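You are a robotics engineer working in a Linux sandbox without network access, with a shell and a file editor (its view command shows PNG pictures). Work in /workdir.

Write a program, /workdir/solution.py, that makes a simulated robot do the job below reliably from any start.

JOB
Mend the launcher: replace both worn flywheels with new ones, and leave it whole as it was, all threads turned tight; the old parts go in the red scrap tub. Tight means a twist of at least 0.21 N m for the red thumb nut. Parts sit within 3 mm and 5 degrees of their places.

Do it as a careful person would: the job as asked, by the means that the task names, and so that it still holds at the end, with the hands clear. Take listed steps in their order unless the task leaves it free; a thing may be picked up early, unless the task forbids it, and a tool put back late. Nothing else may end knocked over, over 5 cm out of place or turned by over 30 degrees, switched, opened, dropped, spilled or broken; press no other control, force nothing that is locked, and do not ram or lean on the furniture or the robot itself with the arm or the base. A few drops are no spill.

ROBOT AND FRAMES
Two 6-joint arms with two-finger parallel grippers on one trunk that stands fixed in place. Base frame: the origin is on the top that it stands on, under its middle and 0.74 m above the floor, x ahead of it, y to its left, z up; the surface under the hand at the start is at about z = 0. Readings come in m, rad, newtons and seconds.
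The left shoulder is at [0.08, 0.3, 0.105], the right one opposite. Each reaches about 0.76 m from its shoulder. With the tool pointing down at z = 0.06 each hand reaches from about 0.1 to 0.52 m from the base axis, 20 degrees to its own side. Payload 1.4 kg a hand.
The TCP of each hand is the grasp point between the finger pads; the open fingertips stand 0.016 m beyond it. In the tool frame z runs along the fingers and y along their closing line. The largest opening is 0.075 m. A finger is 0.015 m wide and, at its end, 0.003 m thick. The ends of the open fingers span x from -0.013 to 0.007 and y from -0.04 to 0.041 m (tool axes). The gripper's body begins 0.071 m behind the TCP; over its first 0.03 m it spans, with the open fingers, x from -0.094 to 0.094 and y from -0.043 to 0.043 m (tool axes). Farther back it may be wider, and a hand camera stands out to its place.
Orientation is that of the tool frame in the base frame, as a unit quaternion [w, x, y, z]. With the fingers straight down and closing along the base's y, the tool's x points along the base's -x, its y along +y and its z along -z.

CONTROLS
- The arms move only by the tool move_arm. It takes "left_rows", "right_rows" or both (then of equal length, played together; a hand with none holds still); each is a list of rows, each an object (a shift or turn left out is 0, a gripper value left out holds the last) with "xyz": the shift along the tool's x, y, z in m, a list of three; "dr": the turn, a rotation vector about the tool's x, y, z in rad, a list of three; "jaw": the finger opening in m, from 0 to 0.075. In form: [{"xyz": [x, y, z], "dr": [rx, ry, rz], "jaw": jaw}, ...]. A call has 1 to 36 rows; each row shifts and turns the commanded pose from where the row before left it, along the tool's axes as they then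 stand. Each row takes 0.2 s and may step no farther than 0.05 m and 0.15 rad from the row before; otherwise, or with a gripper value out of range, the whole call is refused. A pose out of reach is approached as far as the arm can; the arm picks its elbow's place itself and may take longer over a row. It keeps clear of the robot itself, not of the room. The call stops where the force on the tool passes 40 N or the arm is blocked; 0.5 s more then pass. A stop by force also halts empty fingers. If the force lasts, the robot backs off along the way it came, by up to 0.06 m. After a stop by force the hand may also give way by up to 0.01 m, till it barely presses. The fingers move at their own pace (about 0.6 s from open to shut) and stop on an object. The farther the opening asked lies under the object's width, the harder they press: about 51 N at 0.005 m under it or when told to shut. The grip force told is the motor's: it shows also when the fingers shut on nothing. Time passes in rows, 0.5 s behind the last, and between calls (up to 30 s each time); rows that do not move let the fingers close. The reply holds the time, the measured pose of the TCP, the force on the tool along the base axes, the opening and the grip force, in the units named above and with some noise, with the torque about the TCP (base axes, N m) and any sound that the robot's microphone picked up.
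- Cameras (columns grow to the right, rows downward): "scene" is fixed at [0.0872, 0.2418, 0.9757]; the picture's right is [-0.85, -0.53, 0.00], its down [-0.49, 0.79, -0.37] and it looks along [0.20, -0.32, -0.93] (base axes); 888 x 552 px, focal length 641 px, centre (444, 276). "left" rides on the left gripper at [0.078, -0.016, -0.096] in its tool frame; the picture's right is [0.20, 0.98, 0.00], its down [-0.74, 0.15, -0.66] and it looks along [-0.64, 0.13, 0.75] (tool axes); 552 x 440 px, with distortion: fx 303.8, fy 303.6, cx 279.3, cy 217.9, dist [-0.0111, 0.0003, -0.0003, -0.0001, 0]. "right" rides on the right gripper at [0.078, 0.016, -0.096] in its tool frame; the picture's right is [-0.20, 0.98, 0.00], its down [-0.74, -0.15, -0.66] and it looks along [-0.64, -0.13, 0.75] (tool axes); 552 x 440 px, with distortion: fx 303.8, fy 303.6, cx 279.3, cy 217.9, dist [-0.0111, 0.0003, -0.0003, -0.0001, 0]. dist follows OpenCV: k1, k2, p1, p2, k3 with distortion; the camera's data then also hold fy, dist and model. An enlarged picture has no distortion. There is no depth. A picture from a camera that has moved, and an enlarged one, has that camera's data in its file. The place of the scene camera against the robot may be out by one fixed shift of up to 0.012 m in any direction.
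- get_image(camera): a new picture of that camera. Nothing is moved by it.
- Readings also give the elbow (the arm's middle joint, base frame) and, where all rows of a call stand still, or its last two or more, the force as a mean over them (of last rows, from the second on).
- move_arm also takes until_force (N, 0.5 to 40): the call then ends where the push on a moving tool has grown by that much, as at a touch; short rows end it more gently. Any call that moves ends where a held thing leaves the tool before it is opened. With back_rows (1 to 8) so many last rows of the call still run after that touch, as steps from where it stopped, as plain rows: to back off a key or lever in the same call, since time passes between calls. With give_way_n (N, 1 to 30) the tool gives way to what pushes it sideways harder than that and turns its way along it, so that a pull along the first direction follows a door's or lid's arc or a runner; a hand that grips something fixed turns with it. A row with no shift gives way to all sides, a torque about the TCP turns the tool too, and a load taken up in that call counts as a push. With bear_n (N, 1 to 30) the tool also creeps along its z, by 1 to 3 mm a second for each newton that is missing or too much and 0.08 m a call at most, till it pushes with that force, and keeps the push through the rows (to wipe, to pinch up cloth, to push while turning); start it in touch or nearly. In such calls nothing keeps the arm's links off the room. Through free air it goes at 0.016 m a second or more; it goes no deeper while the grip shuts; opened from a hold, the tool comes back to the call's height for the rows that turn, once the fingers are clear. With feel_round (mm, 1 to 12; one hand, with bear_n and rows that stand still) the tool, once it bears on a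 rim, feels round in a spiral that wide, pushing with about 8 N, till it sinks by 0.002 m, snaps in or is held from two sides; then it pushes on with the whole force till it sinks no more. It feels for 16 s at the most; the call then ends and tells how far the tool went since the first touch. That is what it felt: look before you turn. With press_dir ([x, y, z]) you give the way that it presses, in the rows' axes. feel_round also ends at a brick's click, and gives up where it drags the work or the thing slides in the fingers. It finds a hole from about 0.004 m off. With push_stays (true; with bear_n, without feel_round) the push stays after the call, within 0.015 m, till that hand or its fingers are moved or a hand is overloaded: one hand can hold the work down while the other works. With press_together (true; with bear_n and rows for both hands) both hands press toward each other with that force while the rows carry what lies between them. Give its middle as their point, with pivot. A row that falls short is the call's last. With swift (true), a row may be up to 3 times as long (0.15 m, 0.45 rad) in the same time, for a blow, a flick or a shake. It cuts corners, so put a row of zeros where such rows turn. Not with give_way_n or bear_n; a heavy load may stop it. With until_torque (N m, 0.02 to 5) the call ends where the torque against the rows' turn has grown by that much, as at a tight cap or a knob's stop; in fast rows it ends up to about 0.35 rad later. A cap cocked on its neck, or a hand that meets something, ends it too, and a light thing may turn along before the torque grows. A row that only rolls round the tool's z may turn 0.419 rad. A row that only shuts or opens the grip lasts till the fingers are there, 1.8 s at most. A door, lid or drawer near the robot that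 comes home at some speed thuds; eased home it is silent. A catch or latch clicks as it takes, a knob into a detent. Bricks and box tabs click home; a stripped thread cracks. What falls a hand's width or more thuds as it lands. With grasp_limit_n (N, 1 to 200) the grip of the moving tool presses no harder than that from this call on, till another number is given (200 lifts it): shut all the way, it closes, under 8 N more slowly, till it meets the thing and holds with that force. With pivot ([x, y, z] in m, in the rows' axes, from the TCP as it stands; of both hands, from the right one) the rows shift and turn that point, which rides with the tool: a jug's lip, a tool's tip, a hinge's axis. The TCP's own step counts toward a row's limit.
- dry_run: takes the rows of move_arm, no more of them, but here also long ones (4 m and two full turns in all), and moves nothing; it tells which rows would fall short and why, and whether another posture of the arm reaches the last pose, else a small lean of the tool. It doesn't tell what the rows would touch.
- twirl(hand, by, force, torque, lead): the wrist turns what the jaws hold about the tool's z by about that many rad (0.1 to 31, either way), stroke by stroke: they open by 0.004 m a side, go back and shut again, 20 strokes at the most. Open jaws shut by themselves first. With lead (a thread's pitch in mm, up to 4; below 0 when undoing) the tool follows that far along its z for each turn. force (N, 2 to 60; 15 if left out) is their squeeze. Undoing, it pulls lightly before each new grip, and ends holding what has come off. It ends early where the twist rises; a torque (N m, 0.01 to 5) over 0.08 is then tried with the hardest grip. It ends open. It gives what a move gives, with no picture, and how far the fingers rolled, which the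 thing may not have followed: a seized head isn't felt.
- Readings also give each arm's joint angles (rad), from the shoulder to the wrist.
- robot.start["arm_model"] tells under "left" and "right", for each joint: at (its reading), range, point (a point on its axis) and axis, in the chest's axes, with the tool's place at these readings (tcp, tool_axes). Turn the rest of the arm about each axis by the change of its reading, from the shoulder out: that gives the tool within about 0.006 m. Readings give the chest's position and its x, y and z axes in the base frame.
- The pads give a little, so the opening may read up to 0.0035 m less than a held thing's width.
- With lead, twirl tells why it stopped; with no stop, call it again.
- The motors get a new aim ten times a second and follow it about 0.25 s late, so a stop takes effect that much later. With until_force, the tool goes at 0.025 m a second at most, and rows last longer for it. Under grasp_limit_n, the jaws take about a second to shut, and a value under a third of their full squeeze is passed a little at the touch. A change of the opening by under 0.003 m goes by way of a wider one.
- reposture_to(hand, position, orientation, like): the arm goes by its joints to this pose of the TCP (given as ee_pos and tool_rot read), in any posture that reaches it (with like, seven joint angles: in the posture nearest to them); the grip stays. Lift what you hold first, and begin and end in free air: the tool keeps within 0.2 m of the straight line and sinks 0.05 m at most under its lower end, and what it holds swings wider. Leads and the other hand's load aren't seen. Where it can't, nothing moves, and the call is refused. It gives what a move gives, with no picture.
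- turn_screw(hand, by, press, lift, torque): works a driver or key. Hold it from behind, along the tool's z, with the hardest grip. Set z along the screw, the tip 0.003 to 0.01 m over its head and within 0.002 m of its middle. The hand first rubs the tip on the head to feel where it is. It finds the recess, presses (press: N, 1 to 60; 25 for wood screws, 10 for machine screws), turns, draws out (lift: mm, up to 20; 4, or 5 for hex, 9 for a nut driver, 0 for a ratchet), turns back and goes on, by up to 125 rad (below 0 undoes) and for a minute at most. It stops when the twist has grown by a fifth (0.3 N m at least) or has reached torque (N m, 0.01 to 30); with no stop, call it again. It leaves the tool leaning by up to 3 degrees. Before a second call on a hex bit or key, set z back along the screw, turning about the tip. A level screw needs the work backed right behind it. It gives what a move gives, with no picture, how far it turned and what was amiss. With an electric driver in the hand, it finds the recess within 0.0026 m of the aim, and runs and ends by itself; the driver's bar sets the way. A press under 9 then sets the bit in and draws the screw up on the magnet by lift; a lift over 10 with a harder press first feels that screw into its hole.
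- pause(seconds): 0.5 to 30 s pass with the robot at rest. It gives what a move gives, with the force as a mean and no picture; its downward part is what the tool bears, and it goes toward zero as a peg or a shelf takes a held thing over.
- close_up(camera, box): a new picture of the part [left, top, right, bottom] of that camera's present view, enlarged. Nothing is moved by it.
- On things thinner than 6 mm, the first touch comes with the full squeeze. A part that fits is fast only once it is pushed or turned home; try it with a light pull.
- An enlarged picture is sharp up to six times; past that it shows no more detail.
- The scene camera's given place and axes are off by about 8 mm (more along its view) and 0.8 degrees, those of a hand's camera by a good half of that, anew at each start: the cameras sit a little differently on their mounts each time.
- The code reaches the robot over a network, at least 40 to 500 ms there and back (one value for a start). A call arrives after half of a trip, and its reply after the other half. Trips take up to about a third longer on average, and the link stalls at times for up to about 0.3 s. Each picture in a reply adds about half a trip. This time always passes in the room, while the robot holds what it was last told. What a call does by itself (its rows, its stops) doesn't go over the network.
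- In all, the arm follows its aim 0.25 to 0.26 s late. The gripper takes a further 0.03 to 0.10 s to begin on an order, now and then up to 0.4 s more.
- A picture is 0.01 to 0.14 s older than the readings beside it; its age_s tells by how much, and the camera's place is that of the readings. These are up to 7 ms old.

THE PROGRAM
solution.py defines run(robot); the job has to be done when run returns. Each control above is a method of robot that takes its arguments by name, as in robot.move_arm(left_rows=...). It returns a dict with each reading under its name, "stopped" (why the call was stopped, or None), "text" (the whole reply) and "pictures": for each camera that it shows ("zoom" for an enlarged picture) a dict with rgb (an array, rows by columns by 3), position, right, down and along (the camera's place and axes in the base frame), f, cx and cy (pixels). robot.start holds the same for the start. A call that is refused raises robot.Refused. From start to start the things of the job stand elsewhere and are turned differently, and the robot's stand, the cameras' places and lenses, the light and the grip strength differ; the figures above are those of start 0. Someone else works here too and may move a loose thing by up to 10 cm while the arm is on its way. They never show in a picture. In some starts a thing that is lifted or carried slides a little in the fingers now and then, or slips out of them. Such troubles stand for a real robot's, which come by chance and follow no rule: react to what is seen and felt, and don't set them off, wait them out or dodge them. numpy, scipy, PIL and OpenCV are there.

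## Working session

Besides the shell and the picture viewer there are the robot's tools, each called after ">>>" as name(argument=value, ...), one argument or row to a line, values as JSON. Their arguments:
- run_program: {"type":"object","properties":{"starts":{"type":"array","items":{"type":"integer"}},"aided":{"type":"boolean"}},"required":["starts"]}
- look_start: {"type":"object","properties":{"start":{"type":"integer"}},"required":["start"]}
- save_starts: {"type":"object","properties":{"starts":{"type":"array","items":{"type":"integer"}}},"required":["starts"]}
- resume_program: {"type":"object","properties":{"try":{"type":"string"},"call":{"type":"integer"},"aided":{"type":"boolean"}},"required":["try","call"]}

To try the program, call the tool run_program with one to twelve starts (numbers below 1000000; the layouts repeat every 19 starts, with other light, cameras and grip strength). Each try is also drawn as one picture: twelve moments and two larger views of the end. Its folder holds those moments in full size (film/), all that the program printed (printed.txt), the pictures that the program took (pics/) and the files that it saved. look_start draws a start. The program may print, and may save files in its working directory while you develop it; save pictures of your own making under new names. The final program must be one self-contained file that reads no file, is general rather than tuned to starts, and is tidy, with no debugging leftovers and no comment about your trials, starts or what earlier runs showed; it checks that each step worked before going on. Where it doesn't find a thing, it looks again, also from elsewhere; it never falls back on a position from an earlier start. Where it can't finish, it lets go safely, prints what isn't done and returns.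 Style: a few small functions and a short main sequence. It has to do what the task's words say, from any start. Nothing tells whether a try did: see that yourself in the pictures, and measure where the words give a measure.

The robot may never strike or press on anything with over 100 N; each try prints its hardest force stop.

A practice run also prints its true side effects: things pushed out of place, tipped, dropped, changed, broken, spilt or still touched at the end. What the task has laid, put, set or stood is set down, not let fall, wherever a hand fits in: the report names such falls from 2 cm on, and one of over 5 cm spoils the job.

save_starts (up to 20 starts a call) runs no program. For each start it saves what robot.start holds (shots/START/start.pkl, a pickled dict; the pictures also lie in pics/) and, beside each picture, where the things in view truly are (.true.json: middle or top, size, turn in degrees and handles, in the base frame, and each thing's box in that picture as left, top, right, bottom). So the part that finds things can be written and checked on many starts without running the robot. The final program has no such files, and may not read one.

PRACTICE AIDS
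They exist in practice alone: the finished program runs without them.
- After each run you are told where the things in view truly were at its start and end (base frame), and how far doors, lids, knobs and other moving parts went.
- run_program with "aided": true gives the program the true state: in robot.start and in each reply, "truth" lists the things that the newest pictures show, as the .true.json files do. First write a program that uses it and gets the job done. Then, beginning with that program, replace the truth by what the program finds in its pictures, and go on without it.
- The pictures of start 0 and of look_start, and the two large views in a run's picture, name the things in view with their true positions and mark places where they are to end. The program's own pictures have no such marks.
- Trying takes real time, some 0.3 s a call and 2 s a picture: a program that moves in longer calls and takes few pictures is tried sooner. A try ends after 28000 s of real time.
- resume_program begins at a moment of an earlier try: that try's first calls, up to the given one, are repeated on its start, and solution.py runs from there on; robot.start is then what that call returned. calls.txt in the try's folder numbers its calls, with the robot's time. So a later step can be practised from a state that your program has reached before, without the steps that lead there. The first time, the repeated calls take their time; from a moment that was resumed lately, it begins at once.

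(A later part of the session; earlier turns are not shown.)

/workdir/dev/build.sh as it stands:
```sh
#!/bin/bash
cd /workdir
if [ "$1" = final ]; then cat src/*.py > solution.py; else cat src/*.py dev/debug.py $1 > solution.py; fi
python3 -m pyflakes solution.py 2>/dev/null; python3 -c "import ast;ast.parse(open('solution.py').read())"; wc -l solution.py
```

>>> run_program(
  starts=[39,40,42,43,46,48,50,51,53,55,57,20],
  aided=true,
)

```text
start 39: the program ran to its end; ended at 1082 s after 445 calls; force stops 0; side effects: none; picture: runs/046_start39/film.png
truly, at the start (base frame, m): launcher base middle [0.406, 0.108, 0.062], turned -98.0 degrees; wheel guard middle [0.406, 0.108, 0.104], turned -98.0 degrees; new flywheel middle [0.276, 0.355, 0.01], turned 54.0 degrees; new flywheel middle [0.379, 0.312, 0.01], turned 33.0 degrees; red thumb nut middle [0.422, 0.217, 0.115], turned -98.0 degrees; red thumb nut middle [0.39, -0.001, 0.115], turned -98.0 degrees; worn flywheel middle [0.413, 0.158, 0.069], turned -98.0 degrees; worn flywheel middle [0.398, 0.058, 0.069], turned -98.0 degrees; red scrap tub top [0.332, -0.145, 0.004], turned -90.0 degrees; drum gear middle [0.422, -0.305, 0.018], turned -79.0 degrees; double gear middle [0.337, -0.315, 0.01], turned -73.0 degrees; double gear middle [0.412, -0.395, 0.01], turned -56.0 degrees; crank pinion middle [0.332, -0.4, 0.028], turned -90.0 degrees; scrap tub middle [0.332, -0.145, 0.018], turned -90.0 degrees; bearing bridge middle [0.402, -0.6, 0.016], turned -90.0 degrees; bridge rest middle [0.402, -0.6, 0.006], turned -90.0 degrees
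truly, at the end (base frame, m): launcher base middle [0.405, 0.109, 0.062], turned -98.0 degrees; wheel guard middle [0.405, 0.108, 0.104], turned -98.0 degrees; new flywheel middle [0.276, 0.355, 0.01], turned 54.0 degrees; new flywheel middle [0.379, 0.312, 0.01], turned 33.0 degrees; red thumb nut middle [0.222, 0.233, 0.007], turned 26.0 degrees; red thumb nut middle [0.198, 0.055, 0.007], turned -146.0 degrees; worn flywheel middle [0.412, 0.159, 0.069], turned -98.0 degrees; worn flywheel middle [0.3, -0.145, 0.014], turned -69.0 degrees; red scrap tub top [0.332, -0.145, 0.004], turned -90.0 degrees; steel axle middle [0.252, -0.41, 0.035], turned -90.0 degrees; steel axle middle [0.252, -0.38, 0.035], turned -90.0 degrees; axle block middle [0.252, -0.365, 0.011], turned -90.0 degrees; crank pinion middle [0.332, -0.4, 0.028], turned -90.0 degrees; launcher leaflet middle [0.611, 0.028, 0.133], turned -94.0 degrees; double gear middle [0.337, -0.315, 0.01], turned -73.0 degrees; double gear middle [0.412, -0.395, 0.01], turned -56.0 degrees

start 40: the program ran to its end; ended at 1137 s after 529 calls; force stops 0; side effects: none; picture: runs/046_start40/film.png
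truly, at the start (base frame, m): launcher base middle [0.288, -0.002, 0.062], turned -133.0 degrees; wheel guard middle [0.288, -0.002, 0.104], turned -133.0 degrees; new flywheel middle [0.223, 0.22, 0.01], turned 49.0 degrees; new flywheel middle [0.341, 0.22, 0.01], turned -100.0 degrees; red thumb nut middle [0.364, 0.078, 0.115], turned -133.0 degrees; red thumb nut middle [0.213, -0.082, 0.115], turned -133.0 degrees; worn flywheel middle [0.324, 0.035, 0.069], turned -133.0 degrees; worn flywheel middle [0.253, -0.039, 0.069], turned -133.0 degrees; red scrap tub top [0.332, -0.245, 0.004], turned -90.0 degrees; scrap tub middle [0.332, -0.245, 0.018], turned -90.0 degrees; drum gear middle [0.422, -0.405, 0.018], turned -79.0 degrees; double gear middle [0.337, -0.415, 0.01], turned -73.0 degrees; double gear middle [0.412, -0.495, 0.01], turned -56.0 degrees; launcher leaflet middle [0.61, -0.141, 0.133], turned -92.0 degrees; bearing bridge middle [0.402, -0.7, 0.016], turned -90.0 degrees; bridge rest middle [0.402, -0.7, 0.006], turned -90.0 degrees
truly, at the end (base frame, m): launcher base middle [0.288, -0.002, 0.062], turned -134.0 degrees; wheel guard middle [0.288, -0.002, 0.104], turned -134.0 degrees; new flywheel middle [0.223, 0.22, 0.01], turned 49.0 degrees; new flywheel middle [0.341, 0.22, 0.01], turned -100.0 degrees; red thumb nut middle [0.365, 0.077, 0.115], turned -134.0 degrees; red thumb nut middle [0.3, -0.1, 0.007], turned -54.0 degrees; worn flywheel middle [0.324, 0.035, 0.069], turned -134.0 degrees; worn flywheel middle [0.253, -0.039, 0.069], turned -134.0 degrees; red scrap tub top [0.333, -0.247, 0.004], turned -91.0 degrees; scrap tub middle [0.333, -0.247, 0.018], turned -91.0 degrees; launcher leaflet middle [0.61, -0.141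, 0.133], turned -92.0 degrees; double gear middle [0.337, -0.415, 0.01], turned -73.0 degrees; drum gear middle [0.422, -0.405, 0.018], turned -79.0 degrees; steel axle middle [0.252, -0.42, 0.035], turned -90.0 degrees; axle block middle [0.252, -0.465, 0.011], turned -90.0 degrees; crank pinion middle [0.332, -0.5, 0.028], turned -90.0 degrees

start 42: the program ran to its end; ended at 1031 s after 457 calls; force stops 1, the hardest at 40 N; side effects: none; picture: runs/046_start42/film.png
truly, at the start (base frame, m): launcher base middle [0.226, 0.075, 0.062], turned -87.0 degrees; wheel guard middle [0.226, 0.075, 0.104], turned -87.0 degrees; new flywheel middle [0.364, -0.034, 0.01], turned 74.0 degrees; new flywheel middle [0.361, 0.072, 0.01], turned -40.0 degrees; red thumb nut middle [0.221, 0.185, 0.115], turned -87.0 degrees; red thumb nut middle [0.231, -0.035, 0.115], turned -87.0 degrees; worn flywheel middle [0.224, 0.126, 0.069], turned -87.0 degrees; worn flywheel middle [0.228, 0.024, 0.069], turned -87.0 degrees; red scrap tub top [0.282, -0.195, 0.004], turned -90.0 degrees; drum gear middle [0.372, -0.355, 0.018], turned -79.0 degrees; double gear middle [0.287, -0.365, 0.01], turned -73.0 degrees; scrap tub middle [0.282, -0.195, 0.018], turned -90.0 degrees; double gear middle [0.362, -0.445, 0.01], turned -56.0 degrees; steel axle middle [0.202, -0.43, 0.035], turned -90.0 degrees; axle block middle [0.202, -0.415, 0.011], turned -90.0 degrees; steel axle middle [0.202, -0.46, 0.035], turned -90.0 degrees
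truly, at the end (base frame, m): launcher base middle [0.227, 0.075, 0.062], turned -87.0 degrees; wheel guard middle [0.227, 0.075, 0.104], turned -87.0 degrees; new flywheel middle [0.364, -0.034, 0.01], turned 74.0 degrees; new flywheel middle [0.368, 0.072, 0.01], turned -43.0 degrees; red thumb nut middle [0.342, -0.101, 0.007], turned 30.0 degrees; worn flywheel middle [0.224, 0.126, 0.069], turned -87.0 degrees; worn flywheel middle [0.249, -0.193, 0.014], turned 160.0 degrees; red scrap tub top [0.282, -0.195, 0.004], turned -90.0 degrees; steel axle middle [0.202, -0.46, 0.035], turned -90.0 degrees; steel axle middle [0.202, -0.43, 0.035], turned -90.0 degrees; steel axle middle [0.202, -0.4, 0.035], turned -90.0 degrees; steel axle middle [0.202, -0.37, 0.035], turned -90.0 degrees; axle block middle [0.202, -0.415, 0.011], turned -90.0 degrees; crank pinion middle [0.282, -0.45, 0.028], turned -90.0 degrees; double gear middle [0.287, -0.365, 0.01], turned -73.0 degrees; double gear middle [0.362, -0.445, 0.01], turned -56.0 degrees

start 43: the program ran to its end; ended at 919 s after 448 calls; force stops 0; side effects: bl worn1 was dropped, not set down; picture: runs/046_start43/film.png
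truly, at the start (base frame, m): launcher base middle [0.227, 0.077, 0.062], turned -89.0 degrees; wheel guard middle [0.227, 0.077, 0.104], turned -89.0 degrees; new flywheel middle [0.395, -0.013, 0.01], turned -178.0 degrees; new flywheel middle [0.368, 0.216, 0.01], turned -145.0 degrees; red thumb nut middle [0.224, 0.187, 0.115], turned -89.0 degrees; red thumb nut middle [0.229, -0.033, 0.115], turned -89.0 degrees; worn flywheel middle [0.225, 0.128, 0.069], turned -89.0 degrees; worn flywheel middle [0.228, 0.026, 0.069], turned -89.0 degrees; red scrap tub top [0.332, -0.145, 0.004], turned -90.0 degrees; drum gear middle [0.422, -0.305, 0.018], turned -79.0 degrees; double gear middle [0.337, -0.315, 0.01], turned -73.0 degrees; double gear middle [0.412, -0.395, 0.01], turned -56.0 degrees; crank pinion middle [0.332, -0.4, 0.028], turned -90.0 degrees; steel axle middle [0.252, -0.32, 0.035], turned -90.0 degrees; steel axle middle [0.252, -0.35, 0.035], turned -90.0 degrees; axle block middle [0.252, -0.365, 0.011], turned -90.0 degrees
truly, at the end (base frame, m): launcher base middle [0.247, 0.085, 0.062], turned -99.0 degrees; wheel guard middle [0.248, 0.084, 0.104], turned -99.0 degrees; new flywheel middle [0.395, -0.013, 0.01], turned -178.0 degrees; new flywheel middle [0.368, 0.216, 0.01], turned -145.0 degrees; red thumb nut middle [0.175, -0.126, 0.007], turned -38.0 degrees; worn flywheel middle [0.256, 0.135, 0.07], turned 37.0 degrees; worn flywheel middle [0.299, -0.144, 0.014], turned 157.0 degrees; red scrap tub top [0.332, -0.145, 0.004], turned -90.0 degrees; steel axle middle [0.252, -0.41, 0.035], turned -90.0 degrees; steel axle middle [0.252, -0.38, 0.035], turned -90.0 degrees; steel axle middle [0.252, -0.35, 0.035], turned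 -90.0 degrees; axle block middle [0.252, -0.365, 0.011], turned -90.0 degrees; steel axle middle [0.252, -0.32, 0.035], turned -90.0 degrees; crank pinion middle [0.332, -0.4, 0.028], turned -90.0 degrees; double gear middle [0.337, -0.315, 0.01], turned -73.0 degrees; double gear middle [0.412, -0.395, 0.01], turned -56.0 degrees

start 46: the program ran to its end; ended at 972 s after 453 calls; force stops 0; side effects: none; picture: runs/046_start46/film.png
truly, at the start (base frame, m): launcher base middle [0.226, 0.064, 0.062], turned -80.0 degrees; wheel guard middle [0.226, 0.064, 0.104], turned -80.0 degrees; new flywheel middle [0.396, 0.155, 0.01], turned -17.0 degrees; new flywheel middle [0.259, 0.369, 0.01], turned -79.0 degrees; red thumb nut middle [0.206, 0.172, 0.115], turned -80.0 degrees; red thumb nut middle [0.246, -0.044, 0.115], turned -80.0 degrees; worn flywheel middle [0.217, 0.114, 0.069], turned -80.0 degrees; worn flywheel middle [0.235, 0.014, 0.069], turned -80.0 degrees; red scrap tub top [0.332, -0.145, 0.004], turned -90.0 degrees; drum gear middle [0.422, -0.305, 0.018], turned -79.0 degrees; double gear middle [0.337, -0.315, 0.01], turned -73.0 degrees; double gear middle [0.412, -0.395, 0.01], turned -56.0 degrees; crank pinion middle [0.332, -0.4, 0.028], turned -90.0 degrees; steel axle middle [0.252, -0.32, 0.035], turned -90.0 degrees; steel axle middle [0.252, -0.35, 0.035], turned -90.0 degrees; axle block middle [0.252, -0.365, 0.011], turned -90.0 degrees
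truly, at the end (base frame, m): launcher base middle [0.226, 0.065, 0.062], turned -79.0 degrees; wheel guard middle [0.226, 0.064, 0.104], turned -79.0 degrees; new flywheel middle [0.397, 0.156, 0.01], turned -18.0 degrees; red thumb nut middle [0.236, 0.274, 0.007], turned -27.0 degrees; red thumb nut middle [0.415, 0.039, 0.007], turned 72.0 degrees; worn flywheel middle [0.216, 0.115, 0.069], turned -79.0 degrees; worn flywheel middle [0.293, -0.141, 0.014], turned 127.0 degrees; red scrap tub top [0.332, -0.145, 0.004], turned -90.0 degrees; steel axle middle [0.252, -0.41, 0.035], turned -90.0 degrees; steel axle middle [0.252, -0.38, 0.035], turned -90.0 degrees; steel axle middle [0.252, -0.35, 0.035], turned -90.0 degrees; axle block middle [0.252, -0.365, 0.011], turned -90.0 degrees; steel axle middle [0.252, -0.32, 0.035], turned -90.0 degrees; crank pinion middle [0.332, -0.4, 0.028], turned -90.0 degrees; double gear middle [0.337, -0.315, 0.01], turned -73.0 degrees; scrap tub middle [0.332, -0.145, 0.018], turned -90.0 degrees

start 48: the program ran to its end; ended at 1594 s after 779 calls; force stops 0; side effects: none; picture: runs/046_start48/film.png
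truly, at the start (base frame, m): launcher base middle [0.227, -0.011, 0.062], turned -108.0 degrees; wheel guard middle [0.227, -0.011, 0.104], turned -108.0 degrees; new flywheel middle [0.414, -0.063, 0.01], turned -63.0 degrees; new flywheel middle [0.203, 0.217, 0.01], turned 124.0 degrees; red thumb nut middle [0.26, 0.093, 0.115], turned -108.0 degrees; red thumb nut middle [0.193, -0.116, 0.115], turned -108.0 degrees; red scrap tub top [0.332, -0.245, 0.004], turned -90.0 degrees; scrap tub middle [0.332, -0.245, 0.018], turned -90.0 degrees; drum gear middle [0.422, -0.405, 0.018], turned -79.0 degrees; double gear middle [0.337, -0.415, 0.01], turned -73.0 degrees; double gear middle [0.412, -0.495, 0.01], turned -56.0 degrees; launcher leaflet middle [0.599, -0.12, 0.133], turned -97.0 degrees; bearing bridge middle [0.402, -0.7, 0.016], turned -90.0 degrees; bridge rest middle [0.402, -0.7, 0.006], turned -90.0 degrees; gearbox leaflet middle [0.596, -0.7, 0.133], turned -90.0 degrees
truly, at the end (base frame, m): launcher base middle [0.227, -0.011, 0.062], turned -108.0 degrees; wheel guard middle [0.227, -0.012, 0.104], turned -108.0 degrees; new flywheel middle [0.414, -0.063, 0.01], turned -63.0 degrees; red thumb nut middle [0.404, 0.096, 0.007], turned -123.0 degrees; red thumb nut middle [0.311, -0.126, 0.007], turned 5.0 degrees; worn flywheel middle [0.299, -0.244, 0.014], turned 168.0 degrees; red scrap tub top [0.332, -0.245, 0.004], turned -90.0 degrees; steel axle middle [0.252, -0.45, 0.035], turned -90.0 degrees; steel axle middle [0.252, -0.48, 0.035], turned -90.0 degrees; steel axle middle [0.252, -0.42, 0.035], turned -90.0 degrees; steel axle middle [0.252, -0.51, 0.035], turned -90.0 degrees; axle block middle [0.252, -0.465, 0.011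], turned -90.0 degrees; crank pinion middle [0.332, -0.5, 0.028], turned -90.0 degrees; double gear middle [0.337, -0.415, 0.01], turned -73.0 degrees; double gear middle [0.412, -0.495, 0.01], turned -56.0 degrees; scrap tub middle [0.332, -0.245, 0.018], turned -90.0 degrees

start 50: the program ran to its end; ended at 1710 s after 671 calls; force stops 0; side effects: none; picture: runs/046_start50/film.png
truly, at the start (base frame, m): launcher base middle [0.3, -0.076, 0.062], turned -31.0 degrees; wheel guard middle [0.3, -0.076, 0.104], turned -31.0 degrees; new flywheel middle [0.158, 0.156, 0.01], turned -126.0 degrees; new flywheel middle [0.401, 0.118, 0.01], turned 122.0 degrees; red thumb nut middle [0.205, -0.019, 0.115], turned -31.0 degrees; red thumb nut middle [0.394, -0.132, 0.115], turned -31.0 degrees; worn flywheel middle [0.256, -0.05, 0.069], turned -31.0 degrees; worn flywheel middle [0.344, -0.102, 0.069], turned -31.0 degrees; red scrap tub top [0.332, -0.345, 0.004], turned -90.0 degrees; scrap tub middle [0.332, -0.345, 0.018], turned -90.0 degrees; launcher leaflet middle [0.574, -0.221, 0.133], turned -88.0 degrees; drum gear middle [0.422, -0.505, 0.018], turned -79.0 degrees; double gear middle [0.337, -0.515, 0.01], turned -73.0 degrees; double gear middle [0.412, -0.595, 0.01], turned -56.0 degrees; crank pinion middle [0.332, -0.6, 0.028], turned -90.0 degrees
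truly, at the end (base frame, m): launcher base middle [0.301, -0.076, 0.062], turned -32.0 degrees; wheel guard middle [0.301, -0.076, 0.104], turned -32.0 degrees; new flywheel middle [0.158, 0.156, 0.01], turned -126.0 degrees; new flywheel middle [0.401, 0.118, 0.01], turned 122.0 degrees; red thumb nut middle [0.22, -0.199, 0.015], turned -133.0 degrees; red thumb nut middle [0.35, -0.22, 0.007], turned 79.0 degrees; worn flywheel middle [0.257, -0.05, 0.069], turned -32.0 degrees; worn flywheel middle [0.344, -0.103, 0.069], turned -32.0 degrees; scrap tub middle [0.332, -0.345, 0.018], turned -90.0 degrees; launcher leaflet middle [0.574, -0.221, 0.133], turned -88.0 degrees; double gear middle [0.337, -0.515, 0.01], turned -73.0 degrees; drum gear middle [0.422, -0.505, 0.018], turned -79.0 degrees; crank pinion middle [0.332, -0.6, 0.028], turned -90.0 degrees; double gear middle [0.412, -0.595, 0.01], turned -56.0 degrees

start 51: the program ran to its end; ended at 841 s after 392 calls; force stops 0; side effects: none; picture: runs/046_start51/film.png
truly, at the start (base frame, m): launcher base middle [0.337, 0.088, 0.062], turned -65.0 degrees; wheel guard middle [0.337, 0.088, 0.104], turned -65.0 degrees; new flywheel middle [0.262, 0.382, 0.01], turned -124.0 degrees; new flywheel middle [0.319, 0.297, 0.01], turned 101.0 degrees; red thumb nut middle [0.289, 0.188, 0.115], turned -65.0 degrees; red thumb nut middle [0.384, -0.011, 0.115], turned -65.0 degrees; worn flywheel middle [0.315, 0.134, 0.069], turned -65.0 degrees; worn flywheel middle [0.359, 0.042, 0.069], turned -65.0 degrees; red scrap tub top [0.332, -0.145, 0.004], turned -90.0 degrees; drum gear middle [0.422, -0.305, 0.018], turned -79.0 degrees; double gear middle [0.337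, -0.315, 0.01], turned -73.0 degrees; double gear middle [0.412, -0.395, 0.01], turned -56.0 degrees; crank pinion middle [0.332, -0.4, 0.028], turned -90.0 degrees; scrap tub middle [0.332, -0.145, 0.018], turned -90.0 degrees; launcher leaflet middle [0.568, 0.154, 0.133], turned -89.0 degrees; bearing bridge middle [0.402, -0.6, 0.016], turned -90.0 degrees
truly, at the end (base frame, m): launcher base middle [0.336, 0.087, 0.062], turned -65.0 degrees; wheel guard middle [0.336, 0.087, 0.104], turned -65.0 degrees; new flywheel middle [0.262, 0.382, 0.01], turned -124.0 degrees; new flywheel middle [0.319, 0.297, 0.01], turned 101.0 degrees; red thumb nut middle [0.252, 0.297, 0.007], turned 88.0 degrees; red thumb nut middle [0.218, -0.041, 0.007], turned 48.0 degrees; worn flywheel middle [0.314, 0.134, 0.069], turned -65.0 degrees; worn flywheel middle [0.3, -0.148, 0.014], turned 51.0 degrees; red scrap tub top [0.333, -0.146, 0.004], turned -90.0 degrees; steel axle middle [0.252, -0.41, 0.035], turned -90.0 degrees; steel axle middle [0.252, -0.38, 0.035], turned -90.0 degrees; axle block middle [0.252, -0.365, 0.011], turned -90.0 degrees; crank pinion middle [0.332, -0.4, 0.028], turned -90.0 degrees; launcher leaflet middle [0.568, 0.154, 0.133], turned -89.0 degrees; scrap tub middle [0.333, -0.146, 0.018], turned -90.0 degrees; double gear middle [0.412, -0.395, 0.01], turned -56.0 degrees

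start 53: the program ran to its end; ended at 1134 s after 453 calls; force stops 0; side effects: none; picture: runs/046_start53/film.png
truly, at the start (base frame, m): launcher base middle [0.268, 0.047, 0.062], turned -75.0 degrees; wheel guard middle [0.268, 0.047, 0.104], turned -75.0 degrees; new flywheel middle [0.276, 0.253, 0.01], turned 128.0 degrees; new flywheel middle [0.431, 0.193, 0.01], turned 95.0 degrees; red thumb nut middle [0.24, 0.153, 0.115], turned -75.0 degrees; red thumb nut middle [0.296, -0.06, 0.115], turned -75.0 degrees; worn flywheel middle [0.255, 0.096, 0.069], turned -75.0 degrees; worn flywheel middle [0.281, -0.003, 0.069], turned -75.0 degrees; red scrap tub top [0.332, -0.245, 0.004], turned -90.0 degrees; scrap tub middle [0.332, -0.245, 0.018], turned -90.0 degrees; drum gear middle [0.422, -0.405, 0.018], turned -79.0 degrees; double gear middle [0.337, -0.415, 0.01], turned -73.0 degrees; steel axle middle [0.252, -0.45, 0.035], turned -90.0 degrees; double gear middle [0.412, -0.495, 0.01], turned -56.0 degrees; axle block middle [0.252, -0.465, 0.011], turned -90.0 degrees; steel axle middle [0.252, -0.48, 0.035], turned -90.0 degrees
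truly, at the end (base frame, m): launcher base middle [0.271, 0.047, 0.062], turned -75.0 degrees; wheel guard middle [0.271, 0.047, 0.104], turned -75.0 degrees; new flywheel middle [0.276, 0.253, 0.01], turned 128.0 degrees; red thumb nut middle [0.343, 0.206, 0.007], turned -9.0 degrees; red thumb nut middle [0.392, -0.122, 0.007], turned 71.0 degrees; worn flywheel middle [0.258, 0.096, 0.069], turned -75.0 degrees; worn flywheel middle [0.291, -0.244, 0.014], turned 130.0 degrees; red scrap tub top [0.332, -0.245, 0.004], turned -90.0 degrees; steel axle middle [0.252, -0.45, 0.035], turned -90.0 degrees; steel axle middle [0.252, -0.48, 0.035], turned -90.0 degrees; steel axle middle [0.252, -0.42, 0.035], turned -90.0 degrees; steel axle middle [0.252, -0.51, 0.035], turned -90.0 degrees; axle block middle [0.252, -0.465, 0.011], turned -90.0 degrees; crank pinion middle [0.332, -0.5, 0.028], turned -90.0 degrees; double gear middle [0.337, -0.415, 0.01], turned -73.0 degrees; double gear middle [0.412, -0.495, 0.01], turned -56.0 degrees

start 55: the program ran to its end; ended at 1124 s after 522 calls; force stops 0; side effects: none; picture: runs/046_start55/film.png
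truly, at the start (base frame, m): launcher base middle [0.383, 0.064, 0.062], turned -94.0 degrees; wheel guard middle [0.383, 0.064, 0.104], turned -94.0 degrees; new flywheel middle [0.452, 0.342, 0.01], turned -74.0 degrees; new flywheel middle [0.243, 0.06, 0.01], turned -153.0 degrees; red thumb nut middle [0.39, 0.173, 0.115], turned -94.0 degrees; red thumb nut middle [0.376, -0.046, 0.115], turned -94.0 degrees; worn flywheel middle [0.386, 0.115, 0.069], turned -94.0 degrees; worn flywheel middle [0.38, 0.013, 0.069], turned -94.0 degrees; drum gear middle [0.422, -0.305, 0.018], turned -79.0 degrees; double gear middle [0.337, -0.315, 0.01], turned -73.0 degrees; double gear middle [0.412, -0.395, 0.01], turned -56.0 degrees; crank pinion middle [0.332, -0.4, 0.028], turned -90.0 degrees; axle block middle [0.252, -0.365, 0.011], turned -90.0 degrees; scrap tub middle [0.332, -0.145, 0.018], turned -90.0 degrees; bearing bridge middle [0.402, -0.6, 0.016], turned -90.0 degrees; bridge rest middle [0.402, -0.6, 0.006], turned -90.0 degrees
truly, at the end (base frame, m): launcher base middle [0.383, 0.063, 0.062], turned -94.0 degrees; wheel guard middle [0.383, 0.064, 0.104], turned -94.0 degrees; new flywheel middle [0.452, 0.342, 0.01], turned -74.0 degrees; new flywheel middle [0.194, 0.073, 0.01], turned -127.0 degrees; red thumb nut middle [0.294, 0.239, 0.007], turned -26.0 degrees; red thumb nut middle [0.24, -0.076, 0.007], turned 43.0 degrees; worn flywheel middle [0.386, 0.114, 0.069], turned -94.0 degrees; worn flywheel middle [0.372, -0.146, 0.014], turned -169.0 degrees; launcher leaflet middle [0.581, 0.011, 0.133], turned -88.0 degrees; scrap tub middle [0.332, -0.145, 0.018], turned -90.0 degrees; drum gear middle [0.422, -0.305, 0.018], turned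 -79.0 degrees; double gear middle [0.337, -0.315, 0.01], turned -73.0 degrees; steel axle middle [0.252, -0.32, 0.035], turned -90.0 degrees

start 57: the program ran to its end; ended at 751 s after 340 calls; force stops 0; side effects: none; picture: runs/046_start57/film.png
truly, at the start (base frame, m): launcher base middle [0.213, 0.09, 0.062], turned -98.0 degrees; wheel guard middle [0.213, 0.09, 0.104], turned -98.0 degrees; new flywheel middle [0.403, -0.105, 0.01], turned -115.0 degrees; new flywheel middle [0.414, 0.004, 0.01], turned -38.0 degrees; red thumb nut middle [0.228, 0.199, 0.115], turned -98.0 degrees; red thumb nut middle [0.198, -0.019, 0.115], turned -98.0 degrees; worn flywheel middle [0.22, 0.14, 0.069], turned -98.0 degrees; worn flywheel middle [0.206, 0.039, 0.069], turned -98.0 degrees; scrap tub middle [0.332, -0.245, 0.018], turned -90.0 degrees; drum gear middle [0.422, -0.405, 0.018], turned -79.0 degrees; double gear middle [0.337, -0.415, 0.01], turned -73.0 degrees; steel axle middle [0.252, -0.42, 0.035], turned -90.0 degrees; steel axle middle [0.252, -0.45, 0.035], turned -90.0 degrees; double gear middle [0.412, -0.495, 0.01], turned -56.0 degrees; crank pinion middle [0.332, -0.5, 0.028], turned -90.0 degrees; axle block middle [0.252, -0.465, 0.011], turned -90.0 degrees
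truly, at the end (base frame, m): launcher base middle [0.213, 0.09, 0.062], turned -98.0 degrees; wheel guard middle [0.213, 0.091, 0.104], turned -98.0 degrees; new flywheel middle [0.403, -0.105, 0.01], turned -115.0 degrees; new flywheel middle [0.414, 0.004, 0.01], turned -38.0 degrees; red thumb nut middle [0.245, 0.298, 0.007], turned -52.0 degrees; red thumb nut middle [0.194, -0.127, 0.007], turned -124.0 degrees; worn flywheel middle [0.22, 0.141, 0.069], turned -98.0 degrees; worn flywheel middle [0.297, -0.244, 0.014], turned 169.0 degrees; scrap tub middle [0.332, -0.245, 0.018], turned -90.0 degrees

start 20: the program ran to its end; ended at 326 s after 131 calls; force stops 0; side effects: none; picture: runs/046_start20/film.png
truly, at the start (base frame, m): launcher base middle [0.406, 0.108, 0.062], turned -98.0 degrees; wheel guard middle [0.406, 0.108, 0.104], turned -98.0 degrees; new flywheel middle [0.276, 0.355, 0.01], turned 54.0 degrees; new flywheel middle [0.379, 0.312, 0.01], turned 33.0 degrees; red thumb nut middle [0.422, 0.217, 0.115], turned -98.0 degrees; red thumb nut middle [0.39, -0.001, 0.115], turned -98.0 degrees; worn flywheel middle [0.413, 0.158, 0.069], turned -98.0 degrees; worn flywheel middle [0.398, 0.058, 0.069], turned -98.0 degrees; red scrap tub top [0.332, -0.145, 0.004], turned -90.0 degrees; drum gear middle [0.422, -0.305, 0.018], turned -79.0 degrees; double gear middle [0.337, -0.315, 0.01], turned -73.0 degrees; double gear middle [0.412, -0.395, 0.01], turned -56.0 degrees; crank pinion middle [0.332, -0.4, 0.028], turned -90.0 degrees; scrap tub middle [0.332, -0.145, 0.018], turned -90.0 degrees; bearing bridge middle [0.402, -0.6, 0.016], turned -90.0 degrees; bridge rest middle [0.402, -0.6,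 0.006], turned -90.0 degrees
truly, at the end (base frame, m): launcher base middle [0.406, 0.108, 0.062], turned -98.0 degrees; wheel guard middle [0.406, 0.108, 0.104], turned -98.0 degrees; new flywheel middle [0.276, 0.355, 0.01], turned 54.0 degrees; new flywheel middle [0.379, 0.312, 0.01], turned 33.0 degrees; red thumb nut middle [0.422, 0.217, 0.115], turned -98.0 degrees; red thumb nut middle [0.39, -0.001, 0.115], turned -98.0 degrees; worn flywheel middle [0.413, 0.158, 0.069], turned -98.0 degrees; worn flywheel middle [0.398, 0.058, 0.069], turned -98.0 degrees; red scrap tub top [0.332, -0.145, 0.004], turned -90.0 degrees; scrap tub middle [0.332, -0.145, 0.018], turned -90.0 degrees; launcher leaflet middle [0.611, 0.028, 0.133], turned -94.0 degrees; drum gear middle [0.422, -0.305, 0.018], turned -79.0 degrees; double gear middle [0.337, -0.315, 0.01], turned -73.0 degrees; double gear middle [0.412, -0.395, 0.01], turned -56.0 degrees
```

```bash
cd /workdir; dev/build.sh final; for r in runs/046*; do echo "$(basename $r | cut -c10-): $(grep '!! Trying\|!! Stop\|!! DR\|Traceback\|MOVE' $r/notes.txt | grep -v 'induced' | sed -E 's/^\[([0-9]+) [0-9]+\] /\1 /; s/!! //; s/Trying again: (the )?//; s/\(.*//; s/ from .*//; s/^[0-9]+ MOVE ([0-9]+).*/#\1/; s/ (left|right) tilt.*//; s/thumb //; s/flywheel/wh/' | cut -c1-42 | tr '\n' ';')"; done | cut -c1-620
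```

```text
1554 solution.py
20: #0;#1;59 nut has moved.;65 nut has moved.;71 nut has moved.;77 nut has moved.;83 nut has moved.;91 nut has moved.;97 nut has moved.;105 nut has moved.;111 nut has moved.;117 nut has moved.;123 nut has moved.;129 nut has moved.;131 Stopping every attempt with the nut fa;
39: #0;#1;#2;#3;186 DROP guard;229 DRAG guard;#4;#5;325 DROP guard;368 DRAG guard;
40: #0;#1;98 DROP nut;148 right hand does not get to its place.;163 fingers missed the nut.;181 nut is caught.;183 DRAG nut;232 DRAG nut;281 DRAG nut;329 DRAG nut;377 DRAG nut;426 DRAG nut;474 DRAG nut;522 DRAG nut;529 Stopping every attempt with the nut fa;
42: #0;#1;104 DROP nut;159 right hand does not get to its place.;#2;#3;245 DROP guard;288 DRAG guard;#4;#5;385 DROP guard;
43: #0;#1;#2;#3;174 DROP guard;217 DRAG guard;#4;289 worn wh has moved.;303 DROP worn wh;#5;378 DROP guard;
46: #0;#1;107 DROP nut;153 nut has moved.;#2;#3;242 DROP guard;#4;#5;335 DROP guard;378 DRAG guard;
48: #0;#1;#2;169 DROP nut;212 DRAG nut;260 DRAG nut;308 DRAG nut;356 DRAG nut;#3;611 DROP guard;#4;#5;703 DROP guard;
50: #0;#1;#2;157 DROP nut;200 DRAG nut;255 left hand does not get to its place.;264 left hand does not get to its place.;266 DRAG nut;318 DRAG nut;369 DRAG nut;426 DRAG nut;547 right hand does not get to its place.;606 DRAG nut;671 Stopping every attempt with the nut fa;
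51: #0;#1;110 DROP nut;#2;#3;225 DROP guard;#4;#5;320 DROP guard;
53: #0;#1;103 DROP nut;#2;#3;238 DROP guard;#4;#5;333 DROP guard;376 DRAG guard;
55: #0;#1;105 DROP nut;#2;#3;238 DROP guard;281 DRAG guard;#4;#5;384 guard is caught.;399 DROP guard;442 DRAG guard;
57: #0;#1;#2;#3;172 DROP guard;#4;#5;263 DROP guard;
```

```bash
cd /workdir; cat runs/046_start20/notes.txt | head -80; ls runs/046_start20 | head -60; wc -l src/*
```

```text
[0 0] MOVE 0 get_bearings launcher  real 0
[0 0]   survey
[1 3]       l 12 at [185.8 457.1 189.8] miss [-1.6 -0.3  0.2] [-0.2 -0.1  0.3] f [ 1.4 -0.6 -0.9] m -0.02 w 75.1 g 0.0
[2 6]       r 12 at [ 185.4 -456.1  189.9] miss [-1.2 -0.5  0.1] [ 0.4  0.1 -0.1] f [ 2.6 -0.4  3.1] m -0.04 w 75.1 g 0.1
[3 7]       l 1 at [185.3 457.3 189.8] miss [0. 0. 0.] [0. 0. 0.] f [0.5 0.3 1.2] m -0.03 w 75.1 g 0.1
[4 10]       l 9 at [224.7 414.3 190.7] miss [ 0.3 -1.3 -0.7] [-0.3 -0.   0. ] f [0.2 1.7 2. ] m -0.02 w 75.1 g 0.1
[6 12]       l 6 at [224.4 412.9 189.6] miss [0.6 0.1 0.4] [ 0.4  0.1 -0.6] f [-0.9 -0.9 -0.9] m 0.02 w 75.1 g 0.2
[8 14]       l 6 at [225.  412.4 189.8] miss [-0.   0.6  0.2] [ 0.1 -0.1 -0.4] f [-0.1  1.   1.1] m 0.04 w 75.1 g 0.1
[10 16]       l 5 at [260.  320.1 190.1] miss [-1.1 -0.  -0.1] [-0.1  0.1  0.4] f [-0.5  1.8  0.1] m -0.04 w 75.1 g 0.1
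[12 19]       l 7 at [226.  187.2 189.5] miss [-1.  -0.   0.5] [-0.3  0.  -0. ] f [1.3 0.7 1.5] m -0.01 w 75.1 g 0.1
[14 23]       l 7 at [232.7 122.1 189.9] miss [ 1.4 -1.3  0.1] [ 0.2 -0.  -0.2] f [-1.5  1.5 -1.4] m 0.07 w 75.1 g 0.0
[16 25]       l 8 at [266.8  85.1 190.3] miss [ 2.1 -0.2 -0.3] [ 0.1 -0.2 -0.2] f [0.9 0.  1.6] m 0.04 w 75.1 g 0.1
[18 28]       l 5 at [224.5 183.9 190.2] miss [ 0.5  3.3 -0.2] [ 0.4 -0.   0. ] f [ 0.9 -2.9  1.7] m 0.05 w 75.1 g 0.0
[20 30]       l 6 at [259.  298.3 189.8] miss [0.9 1.8 0.2] [-0.4  0.1  0.3] f [ 0.  -0.8  0.4] m 0.03 w 75.1 g 0.1
[22 37]       l 11 at [185.2 456.5 190.2] miss [-1.   0.3 -0.2] [-0.4  0.1  0.6] f [0.7 0.2 0.6] m -0.01 w 75.1 g 0.1
[23 38]       r 1 at [ 184.5 -456.   189.3] miss [0. 0. 0.] [0. 0. 0.] f [ 1.5 -1.1 -0.4] m -0.03 w 75.1 g 0.0
[24 41]       r 9 at [ 225.3 -413.7  190.2] miss [-0.3  0.9 -0.2] [ 0.1 -0.2 -0. ] f [ 0.2 -2.2  1.4] m 0.1 w 75.1 g 0.1
[26 43]       r 6 at [ 224.6 -411.3  189.7] miss [ 0.4 -1.5  0.3] [-0.2  0.3  0.6] f [0.2 0.5 0.8] m -0.01 w 75.1 g 0.0
[28 46]       r 6 at [ 224.6 -412.4  190. ] miss [ 0.4 -0.4  0. ] [-0.3  0.   0.5] f [-1.6 -0.3 -2. ] m -0.04 w 75.1 g 0.1
[30 48]       r 5 at [ 257.9 -319.9  190.2] miss [ 1.   0.  -0.2] [ 0.2 -0.1 -0.3] f [-1.9 -0.7 -2.8] m 0.06 w 75.1 g 0.0
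[32 50]       r 7 at [ 224.4 -188.8  190.5] miss [ 0.6  1.8 -0.5] [ 0.3 -0.1 -0.2] f [ 1.8 -0.7  2. ] m 0.04 w 75.1 g 0.1
[34 54]       r 7 at [ 232.6 -121.3  189.6] miss [1.5 0.7 0.4] [-0.1  0.   0.3] f [-2.1 -3.3 -4.3] m 0.04 w 75.1 g 0.1
[36 57]       r 8 at [267.8 -85.6 189.8] miss [1.1 0.9 0.2] [-0.  -0.   0.3] f [-0.1 -0.8 -0.1] m -0.04 w 75.1 g 0.0
[38 59]       r 4 at [ 226.7 -183.3  190.1] miss [-1.7 -3.7 -0.1] [-0.3  0.1 -0.3] f [0.4 1.  0.3] m -0.06 w 75.1 g 0.0
[40 61]       r 6 at [ 261.  -298.6  190.2] miss [-1.1 -1.3 -0.2] [ 0.3  0.2 -0.5] f [3.3 0.7 3. ] m 0.03 w 75.1 g 0.0
[42 68]       r 11 at [ 184.9 -456.2  189.3] miss [-0.7 -0.4  0.7] [ 0.  -0.2 -0.5] f [-0.1  0.4 -0.4] m 0.06 w 75.1 g 0.1
[42 68]   survey done <axle  252 -365 11 y-90 t0> <crank 332 -400 28 y-90 t0> <doubl 337 -315 10 y-73 t0> <doubl 412 -395 10 y-56 t0> <drum  422 -305 18 y-79 t0> <launc 406 108 62 y-98 t0> <new f 276 355 10 y54 t0> <new f 379 312 10 y33 t0> <scrap 332 -145 4 y-90 tNone> <steel 252 -320 35 y-90 t0> <steel 252 -350 35 y-90 t0> <thumb 390 -1 115 y-98 t0> <thumb 422 217 115 y-98 t0> <wheel 406 108 104 y-98 t0> <worn  398 58 69 y-98 t0> <worn  413 158 69 y-98 t0>
[42 68]     locate launcher r35 148/167,148/167,147/169 sd=2.4 at [414.51  91.69   0.04] yaw 79.2 lean [0. 0.] d=[-0.1  26.94  4.31] e=[-19.29  14.34  -2.05] [-2.33 -0.01  1.1 ]
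[42 68]     locate launcher l11 8/136,100/176,102/174 sd=2.4 at [410.17 107.47  -0.01] yaw 79.3 lean [0. 0.] d=[-24.24  44.37 -13.17] e=[ 9.3  39.53 -7.61] [-2.99  1.3   1.55]
[42 68]     locate launcher l15 125/289,267/295,265/294 sd=0.9 at [410.98  75.27   0.43] yaw 79.4 lean [-0.3  0. ] d=[ -2.49 -35.06  -2.46] e=[-20.09 -22.25   4.13] [ 1.23 -0.29  0.29]
[42 68]     locate launcher l17 214/234,152/245,211/234 sd=0.9 at [411.79  74.88   0.11] yaw 79.7 lean [-0.2  0.1] d=[ 0.51 -0.36 -0.02] e=[ 1.31  1.71 -1.12] [ 0.36 -0.45  0.05]
[42 68]     locate launcher l19 220/245,163/263,221/245 sd=1.0 at [410.65  79.09   0.88] yaw 80.1 lean [-0.1 -0. ] d=[-0.14  1.26  2.1 ] e=[ 0.18 -0.72 -1.82] [-0.14 -0.04 -0.32]
[42 68]     locate launcher l21 152/178,106/202,154/178 sd=1.1 at [404.26  88.42  -2.07] yaw 81.1 lean [0.2 0.3] d=[-3.35  6.48 -2.03] e=[ 5.28 -0.88 -0.95] [-0.    0.57 -0.07]
[42 68]     locate launcher r35 147/167,148/168,148/169 sd=2.0 at [408.49 112.83   0.15] yaw 80.9 lean [0. 0.] d=[ 3.16 27.35  0.34] e=[-21.88  16.06   2.07] [-0.14 -0.07  0.1 ]
[42 68]     locate launcher r37 128/139,128/139 sd=1.0 at [409.51 112.64   0.45] yaw 80.5 lean [ 0.1 -0.1] d=[2.09 0.53 0.68] e=[-0.98 -0.09  0.43] [0.37 0.02 0.28]
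[42 68]     locate launcher r39 65/77,65/76 sd=1.6 at [412.02 113.19  -0.46] yaw 81.0 lean [-0.1 -0.1] d=[ 4.18 -2.61 -0.98] e=[ 1.97 -1.49  1.2 ] [0.11 0.16 0.3 ]
[42 68]   calibrate
[43 88]       l 11 at [390.3 231.8 191.1] miss [-0.4 -1.5 -1.1] [ 0.4  0.2 -0.2] f [-2.9  1.2 -2.6] m 0.06 w 75.1 g 0.1
[44 88]     locate launcher l44 90/244,194/209,193/209 sd=0.6 at [404.81  86.86  -0.76] yaw 81.3 lean [0.1 0.1] d=[ -5.3 -27.7  -1.2] e=[-22.84 -17.55   1.12] [-0.03  0.2  -0.05]
[45 92]       l 8 at [429.  221.3 171.1] miss [-0.   0.6 -1.1] [-0.2  0.   0.7] f [-4.6 -0.6 -3.2] m -0.04 w 75.1 g 0.0
[46 92]     locate launcher l46 193/249,192/248,190/248 sd=0.9 at [405.94  86.66  -0.54] yaw 81.6 lean [ 0.1 -0. ] d=[ 1.26  0.17 -0.94] e=[-0.29  0.07  0.74] [-0.16 -0.04 -0.25]
[47 95]       l 8 at [410.5 226.  173.2] miss [-1.1  0.1  1.8] [-0.2 -0.   0.4] f [-1.5  0.  -1.2] m -0.07 w 75.1 g 0.0
[48 95]     locate launcher l48 151/160,150/160 sd=0.8 at [406.2   86.84  -0.86] yaw 81.4 lean [0.1 0.1] d=[ 0.92  0.3  -1.25] e=[-0.6  -0.79  0.95] [-0.19 -0.07  0.01]
[49 99]       l 10 at [185.2 456.6 189.4] miss [-1.   0.1  0.6] [-0.  -0.3 -0.3] f [ 0.9  0.3 -0.4] m 0.04 w 75.1 g 0.0
[49 99]   calibrate done 
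[49 99]   calibrate
[50 106]       r 16 at [352.1 -59.4 190.1] miss [-1.5  4.3 -0.1] [-0.1  0.1  0.7] f [-1.4 -0.9 -1.2] m -0.06 w 75.1 g 0.1
[51 106]     locate launcher r51 136/227,208/224,207/224 sd=0.7 at [412.02 113.44  -0.37] yaw 81.1 lean [0.  0.1] d=[ 6.53 27.69 -1.01] e=[-27.21  -6.02   5.55] [-0.07 -0.02  0.34]
[52 110]       r 12 at [381.1 -28.8 174.4] miss [ 0.  -0.6 -4.4] [-0.2  0.6 -0.6] f [-0.1  1.4  1.5] m 0.04 w 75.1 g 0.0
[53 110]     locate launcher r53 250/266,250/266,246/267 sd=0.5 at [412.41 113.23  -0.09] yaw 81.0 lean [0.1 0.1] d=[ 0.2   0.44 -0.41] e=[-0.01 -0.07  0.74] [-0.13 -0.03  0.14]
[54 114]       r 12 at [365.6 -42.6 176.5] miss [ 0.3  0.3 -1.5] [-0.2  0.2 -0. ] f [-0.7 -0.4  1. ] m 0.01 w 75.1 g 0.1
[55 114]     locate launcher r55 217/240,217/240,218/240 sd=0.8 at [411.69 113.25  -1.22] yaw 81.1 lean [-0.1  0. ] d=[-0.4   0.26 -1.82] e=[0.55 0.54 1.34] [ 0.18  0.03 -0.  ]
[56 120]       r 18 at [ 183.9 -456.8  192.1] miss [ 0.3  0.2 -2.1] [ 0.4 -0.1  0.1] f [-0.1  2.2 -2.5] m -0.05 w 75.1 g 0.1
[56 120]   calibrate done <gearb 596 -600 133 y-90 t0> <scrap 332 -145 18 y-90 t0>
[56 120]     locate scrap tub r39 141/146,141/146 sd=1.0 at [ 334.83 -139.46   -0.98] yaw -0.5 lean [0. 0.] d=[ -1.17 -11.46  -0.98]
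[56 120]     locate new flywheel l21 71/71,71/71 sd=2.0 at [379.75 291.65  -3.47] yaw 1.7 lean [0. 0.] d=[ 3.75 -0.35 -3.47]
[56 120]     locate new flywheel l11 82/83,82/83 sd=1.5 at [276.22 333.16  -3.03] yaw -4.1 lean [0. 0.] d=[ 0.22  1.16 -3.03]
[56 120] MOVE 1 set_aside thumb nut  real 237
[56 120]   plan thumb nut at [394.69   4.81 107.01] left tilt 0.4 relay False
[56 120]   pick
[57 132]       l 1 at [183.7 456.  189.6] miss [0. 0. 0.] [0. 0. 0.] f [ 0.7 -0.2 -0.6] m 0.04 w 75.1 g 0.0
[58 137]       l 15 at [391.9   9.4 177.7] miss [-0.1 -2.  -0.4] [ 0.1  0.2 -0.2] f [-5.1  5.7 -4.7] m -0.05 w 75.1 g 0.1
[59 137]     locate launcher l59 111/177,199/208,198/207 sd=1.1 at [405.18  84.59   0.44] yaw 81.6 lean [-0.2 -0.2] d=[ -7.35 -28.75   0.76] e=[-12.74 -25.53   3.97] [-0.12 -0.35 -0.6 ]
[59 137]     off_seat thumb nut 39/44,39/44,39/44 0.1
[59 137] !! Trying again: the thumb nut has moved.
[59 137]   make_safe
[60 139]       l 2 at [392.4   9.1 177.4] miss [ 0.1  0.2 -0.2] [ 0.  -0.1  0.1] f [-1.8  2.9 -1.9] m -0.01 w 75.1 g 0.1
[61 140]       l 3 at [392.2   8.7 218.2] miss [ 0.2  0.6 -1. ] [-0.  -0.1  0.2] f [-2.8  2.3 -3.3] m -0.01 w 75.1 g 0.0
[61 140]   make_safe done <beari 402 -600 16 y-90 t0> <bridg 402 -600 6 y-90 t0> <launc 611 28 133 y-94 t0>
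[61 140]   plan thumb nut at [388.92 -23.79 108.86] right tilt 0.3 relay False
[62 148]       l 15 at [184.9 453.8 190.1] miss [-0.7  3.  -0.1] [-0.  -0.2  0.4] f [-0.8 -1.  -2.2] m 0.01 w 75.1 g 0.1
[62 148]   pick
[63 149]       r 1 at [ 184.  -456.   191.1] miss [0. 0. 0.] [0. 0. 0.] f [-0.5  1.  -0.5] m 0.02 w 75.1 g 0.0
[64 153]       r 15 at [386.5 -27.4 177.1] miss [0.2 1.7 2.4] [-0.  -0.4  0.1] f [-6.2 -4.6 -5.3] m 0.0 w 75.1 g 0.1
[65 153]     locate launcher r65 110/280,246/267,246/267 sd=0.5 at [410.58 114.05   0.  ] yaw 81.3 lean [0.1 0.1] d=[ 5.48 29.18 -0.04] e=[-21.44  18.88   6.84] [-0.07  0.04  0.46]
[65 153]     off_seat thumb nut 34/41,33/41,34/41 -0.2
[65 153] !! Trying again: the thumb nut has moved.
[65 153]   make_safe
[66 156]       r 2 at [386.6 -27.5 177.3] miss [ 0.1 -0.3 -0.1] [-0.   0.1 -0. ] f [-2.4 -3.2 -1.6] m 0.03 w 75.1 g 0.0
[67 157]       r 3 at [388.1 -26.5 214.8] miss [-1.3 -1.3  2.4] [ 0.5 -0.2  0. ] f [-2.  -2.6 -4.3] m 0.0 w 75.1 g 0.1
calls.txt
film
film.png
fit_0011_launcher.jpg
fit_0011_new.jpg
fit_0015_launcher.jpg
fit_0017_launcher.jpg
fit_0019_launcher.jpg
fit_0021_launcher.jpg
fit_0021_new.jpg
fit_0035_launcher.jpg
fit_0037_launcher.jpg
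fit_0039_launcher.jpg
fit_0039_scrap.jpg
fit_0044_launcher.jpg
fit_0046_launcher.jpg
fit_0048_launcher.jpg
fit_0051_launcher.jpg
fit_0053_launcher.jpg
fit_0055_launcher.jpg
fit_0059_launcher.jpg
fit_0065_launcher.jpg
fit_0071_launcher.jpg
fit_0077_launcher.jpg
fit_0083_launcher.jpg
fit_0089_launcher_no.jpg
fit_0091_launcher.jpg
fit_0097_launcher.jpg
fit_0103_launcher_no.jpg
fit_0105_launcher.jpg
fit_0111_launcher.jpg
fit_0117_launcher.jpg
fit_0123_launcher.jpg
fit_0129_launcher.jpg
notes.txt
pics
printed.txt
shots.pkl
solution.py
state_00.pkl
state_01.pkl
  156 src/a_geometry.py
  125 src/b_things.py
  225 src/c_vision.py
  156 src/d_hand.py
  251 src/e_bench.py
  129 src/f_plan.py
  129 src/g_moves.py
  210 src/h_handling.py
  173 src/i_job.py
 1554 total
```

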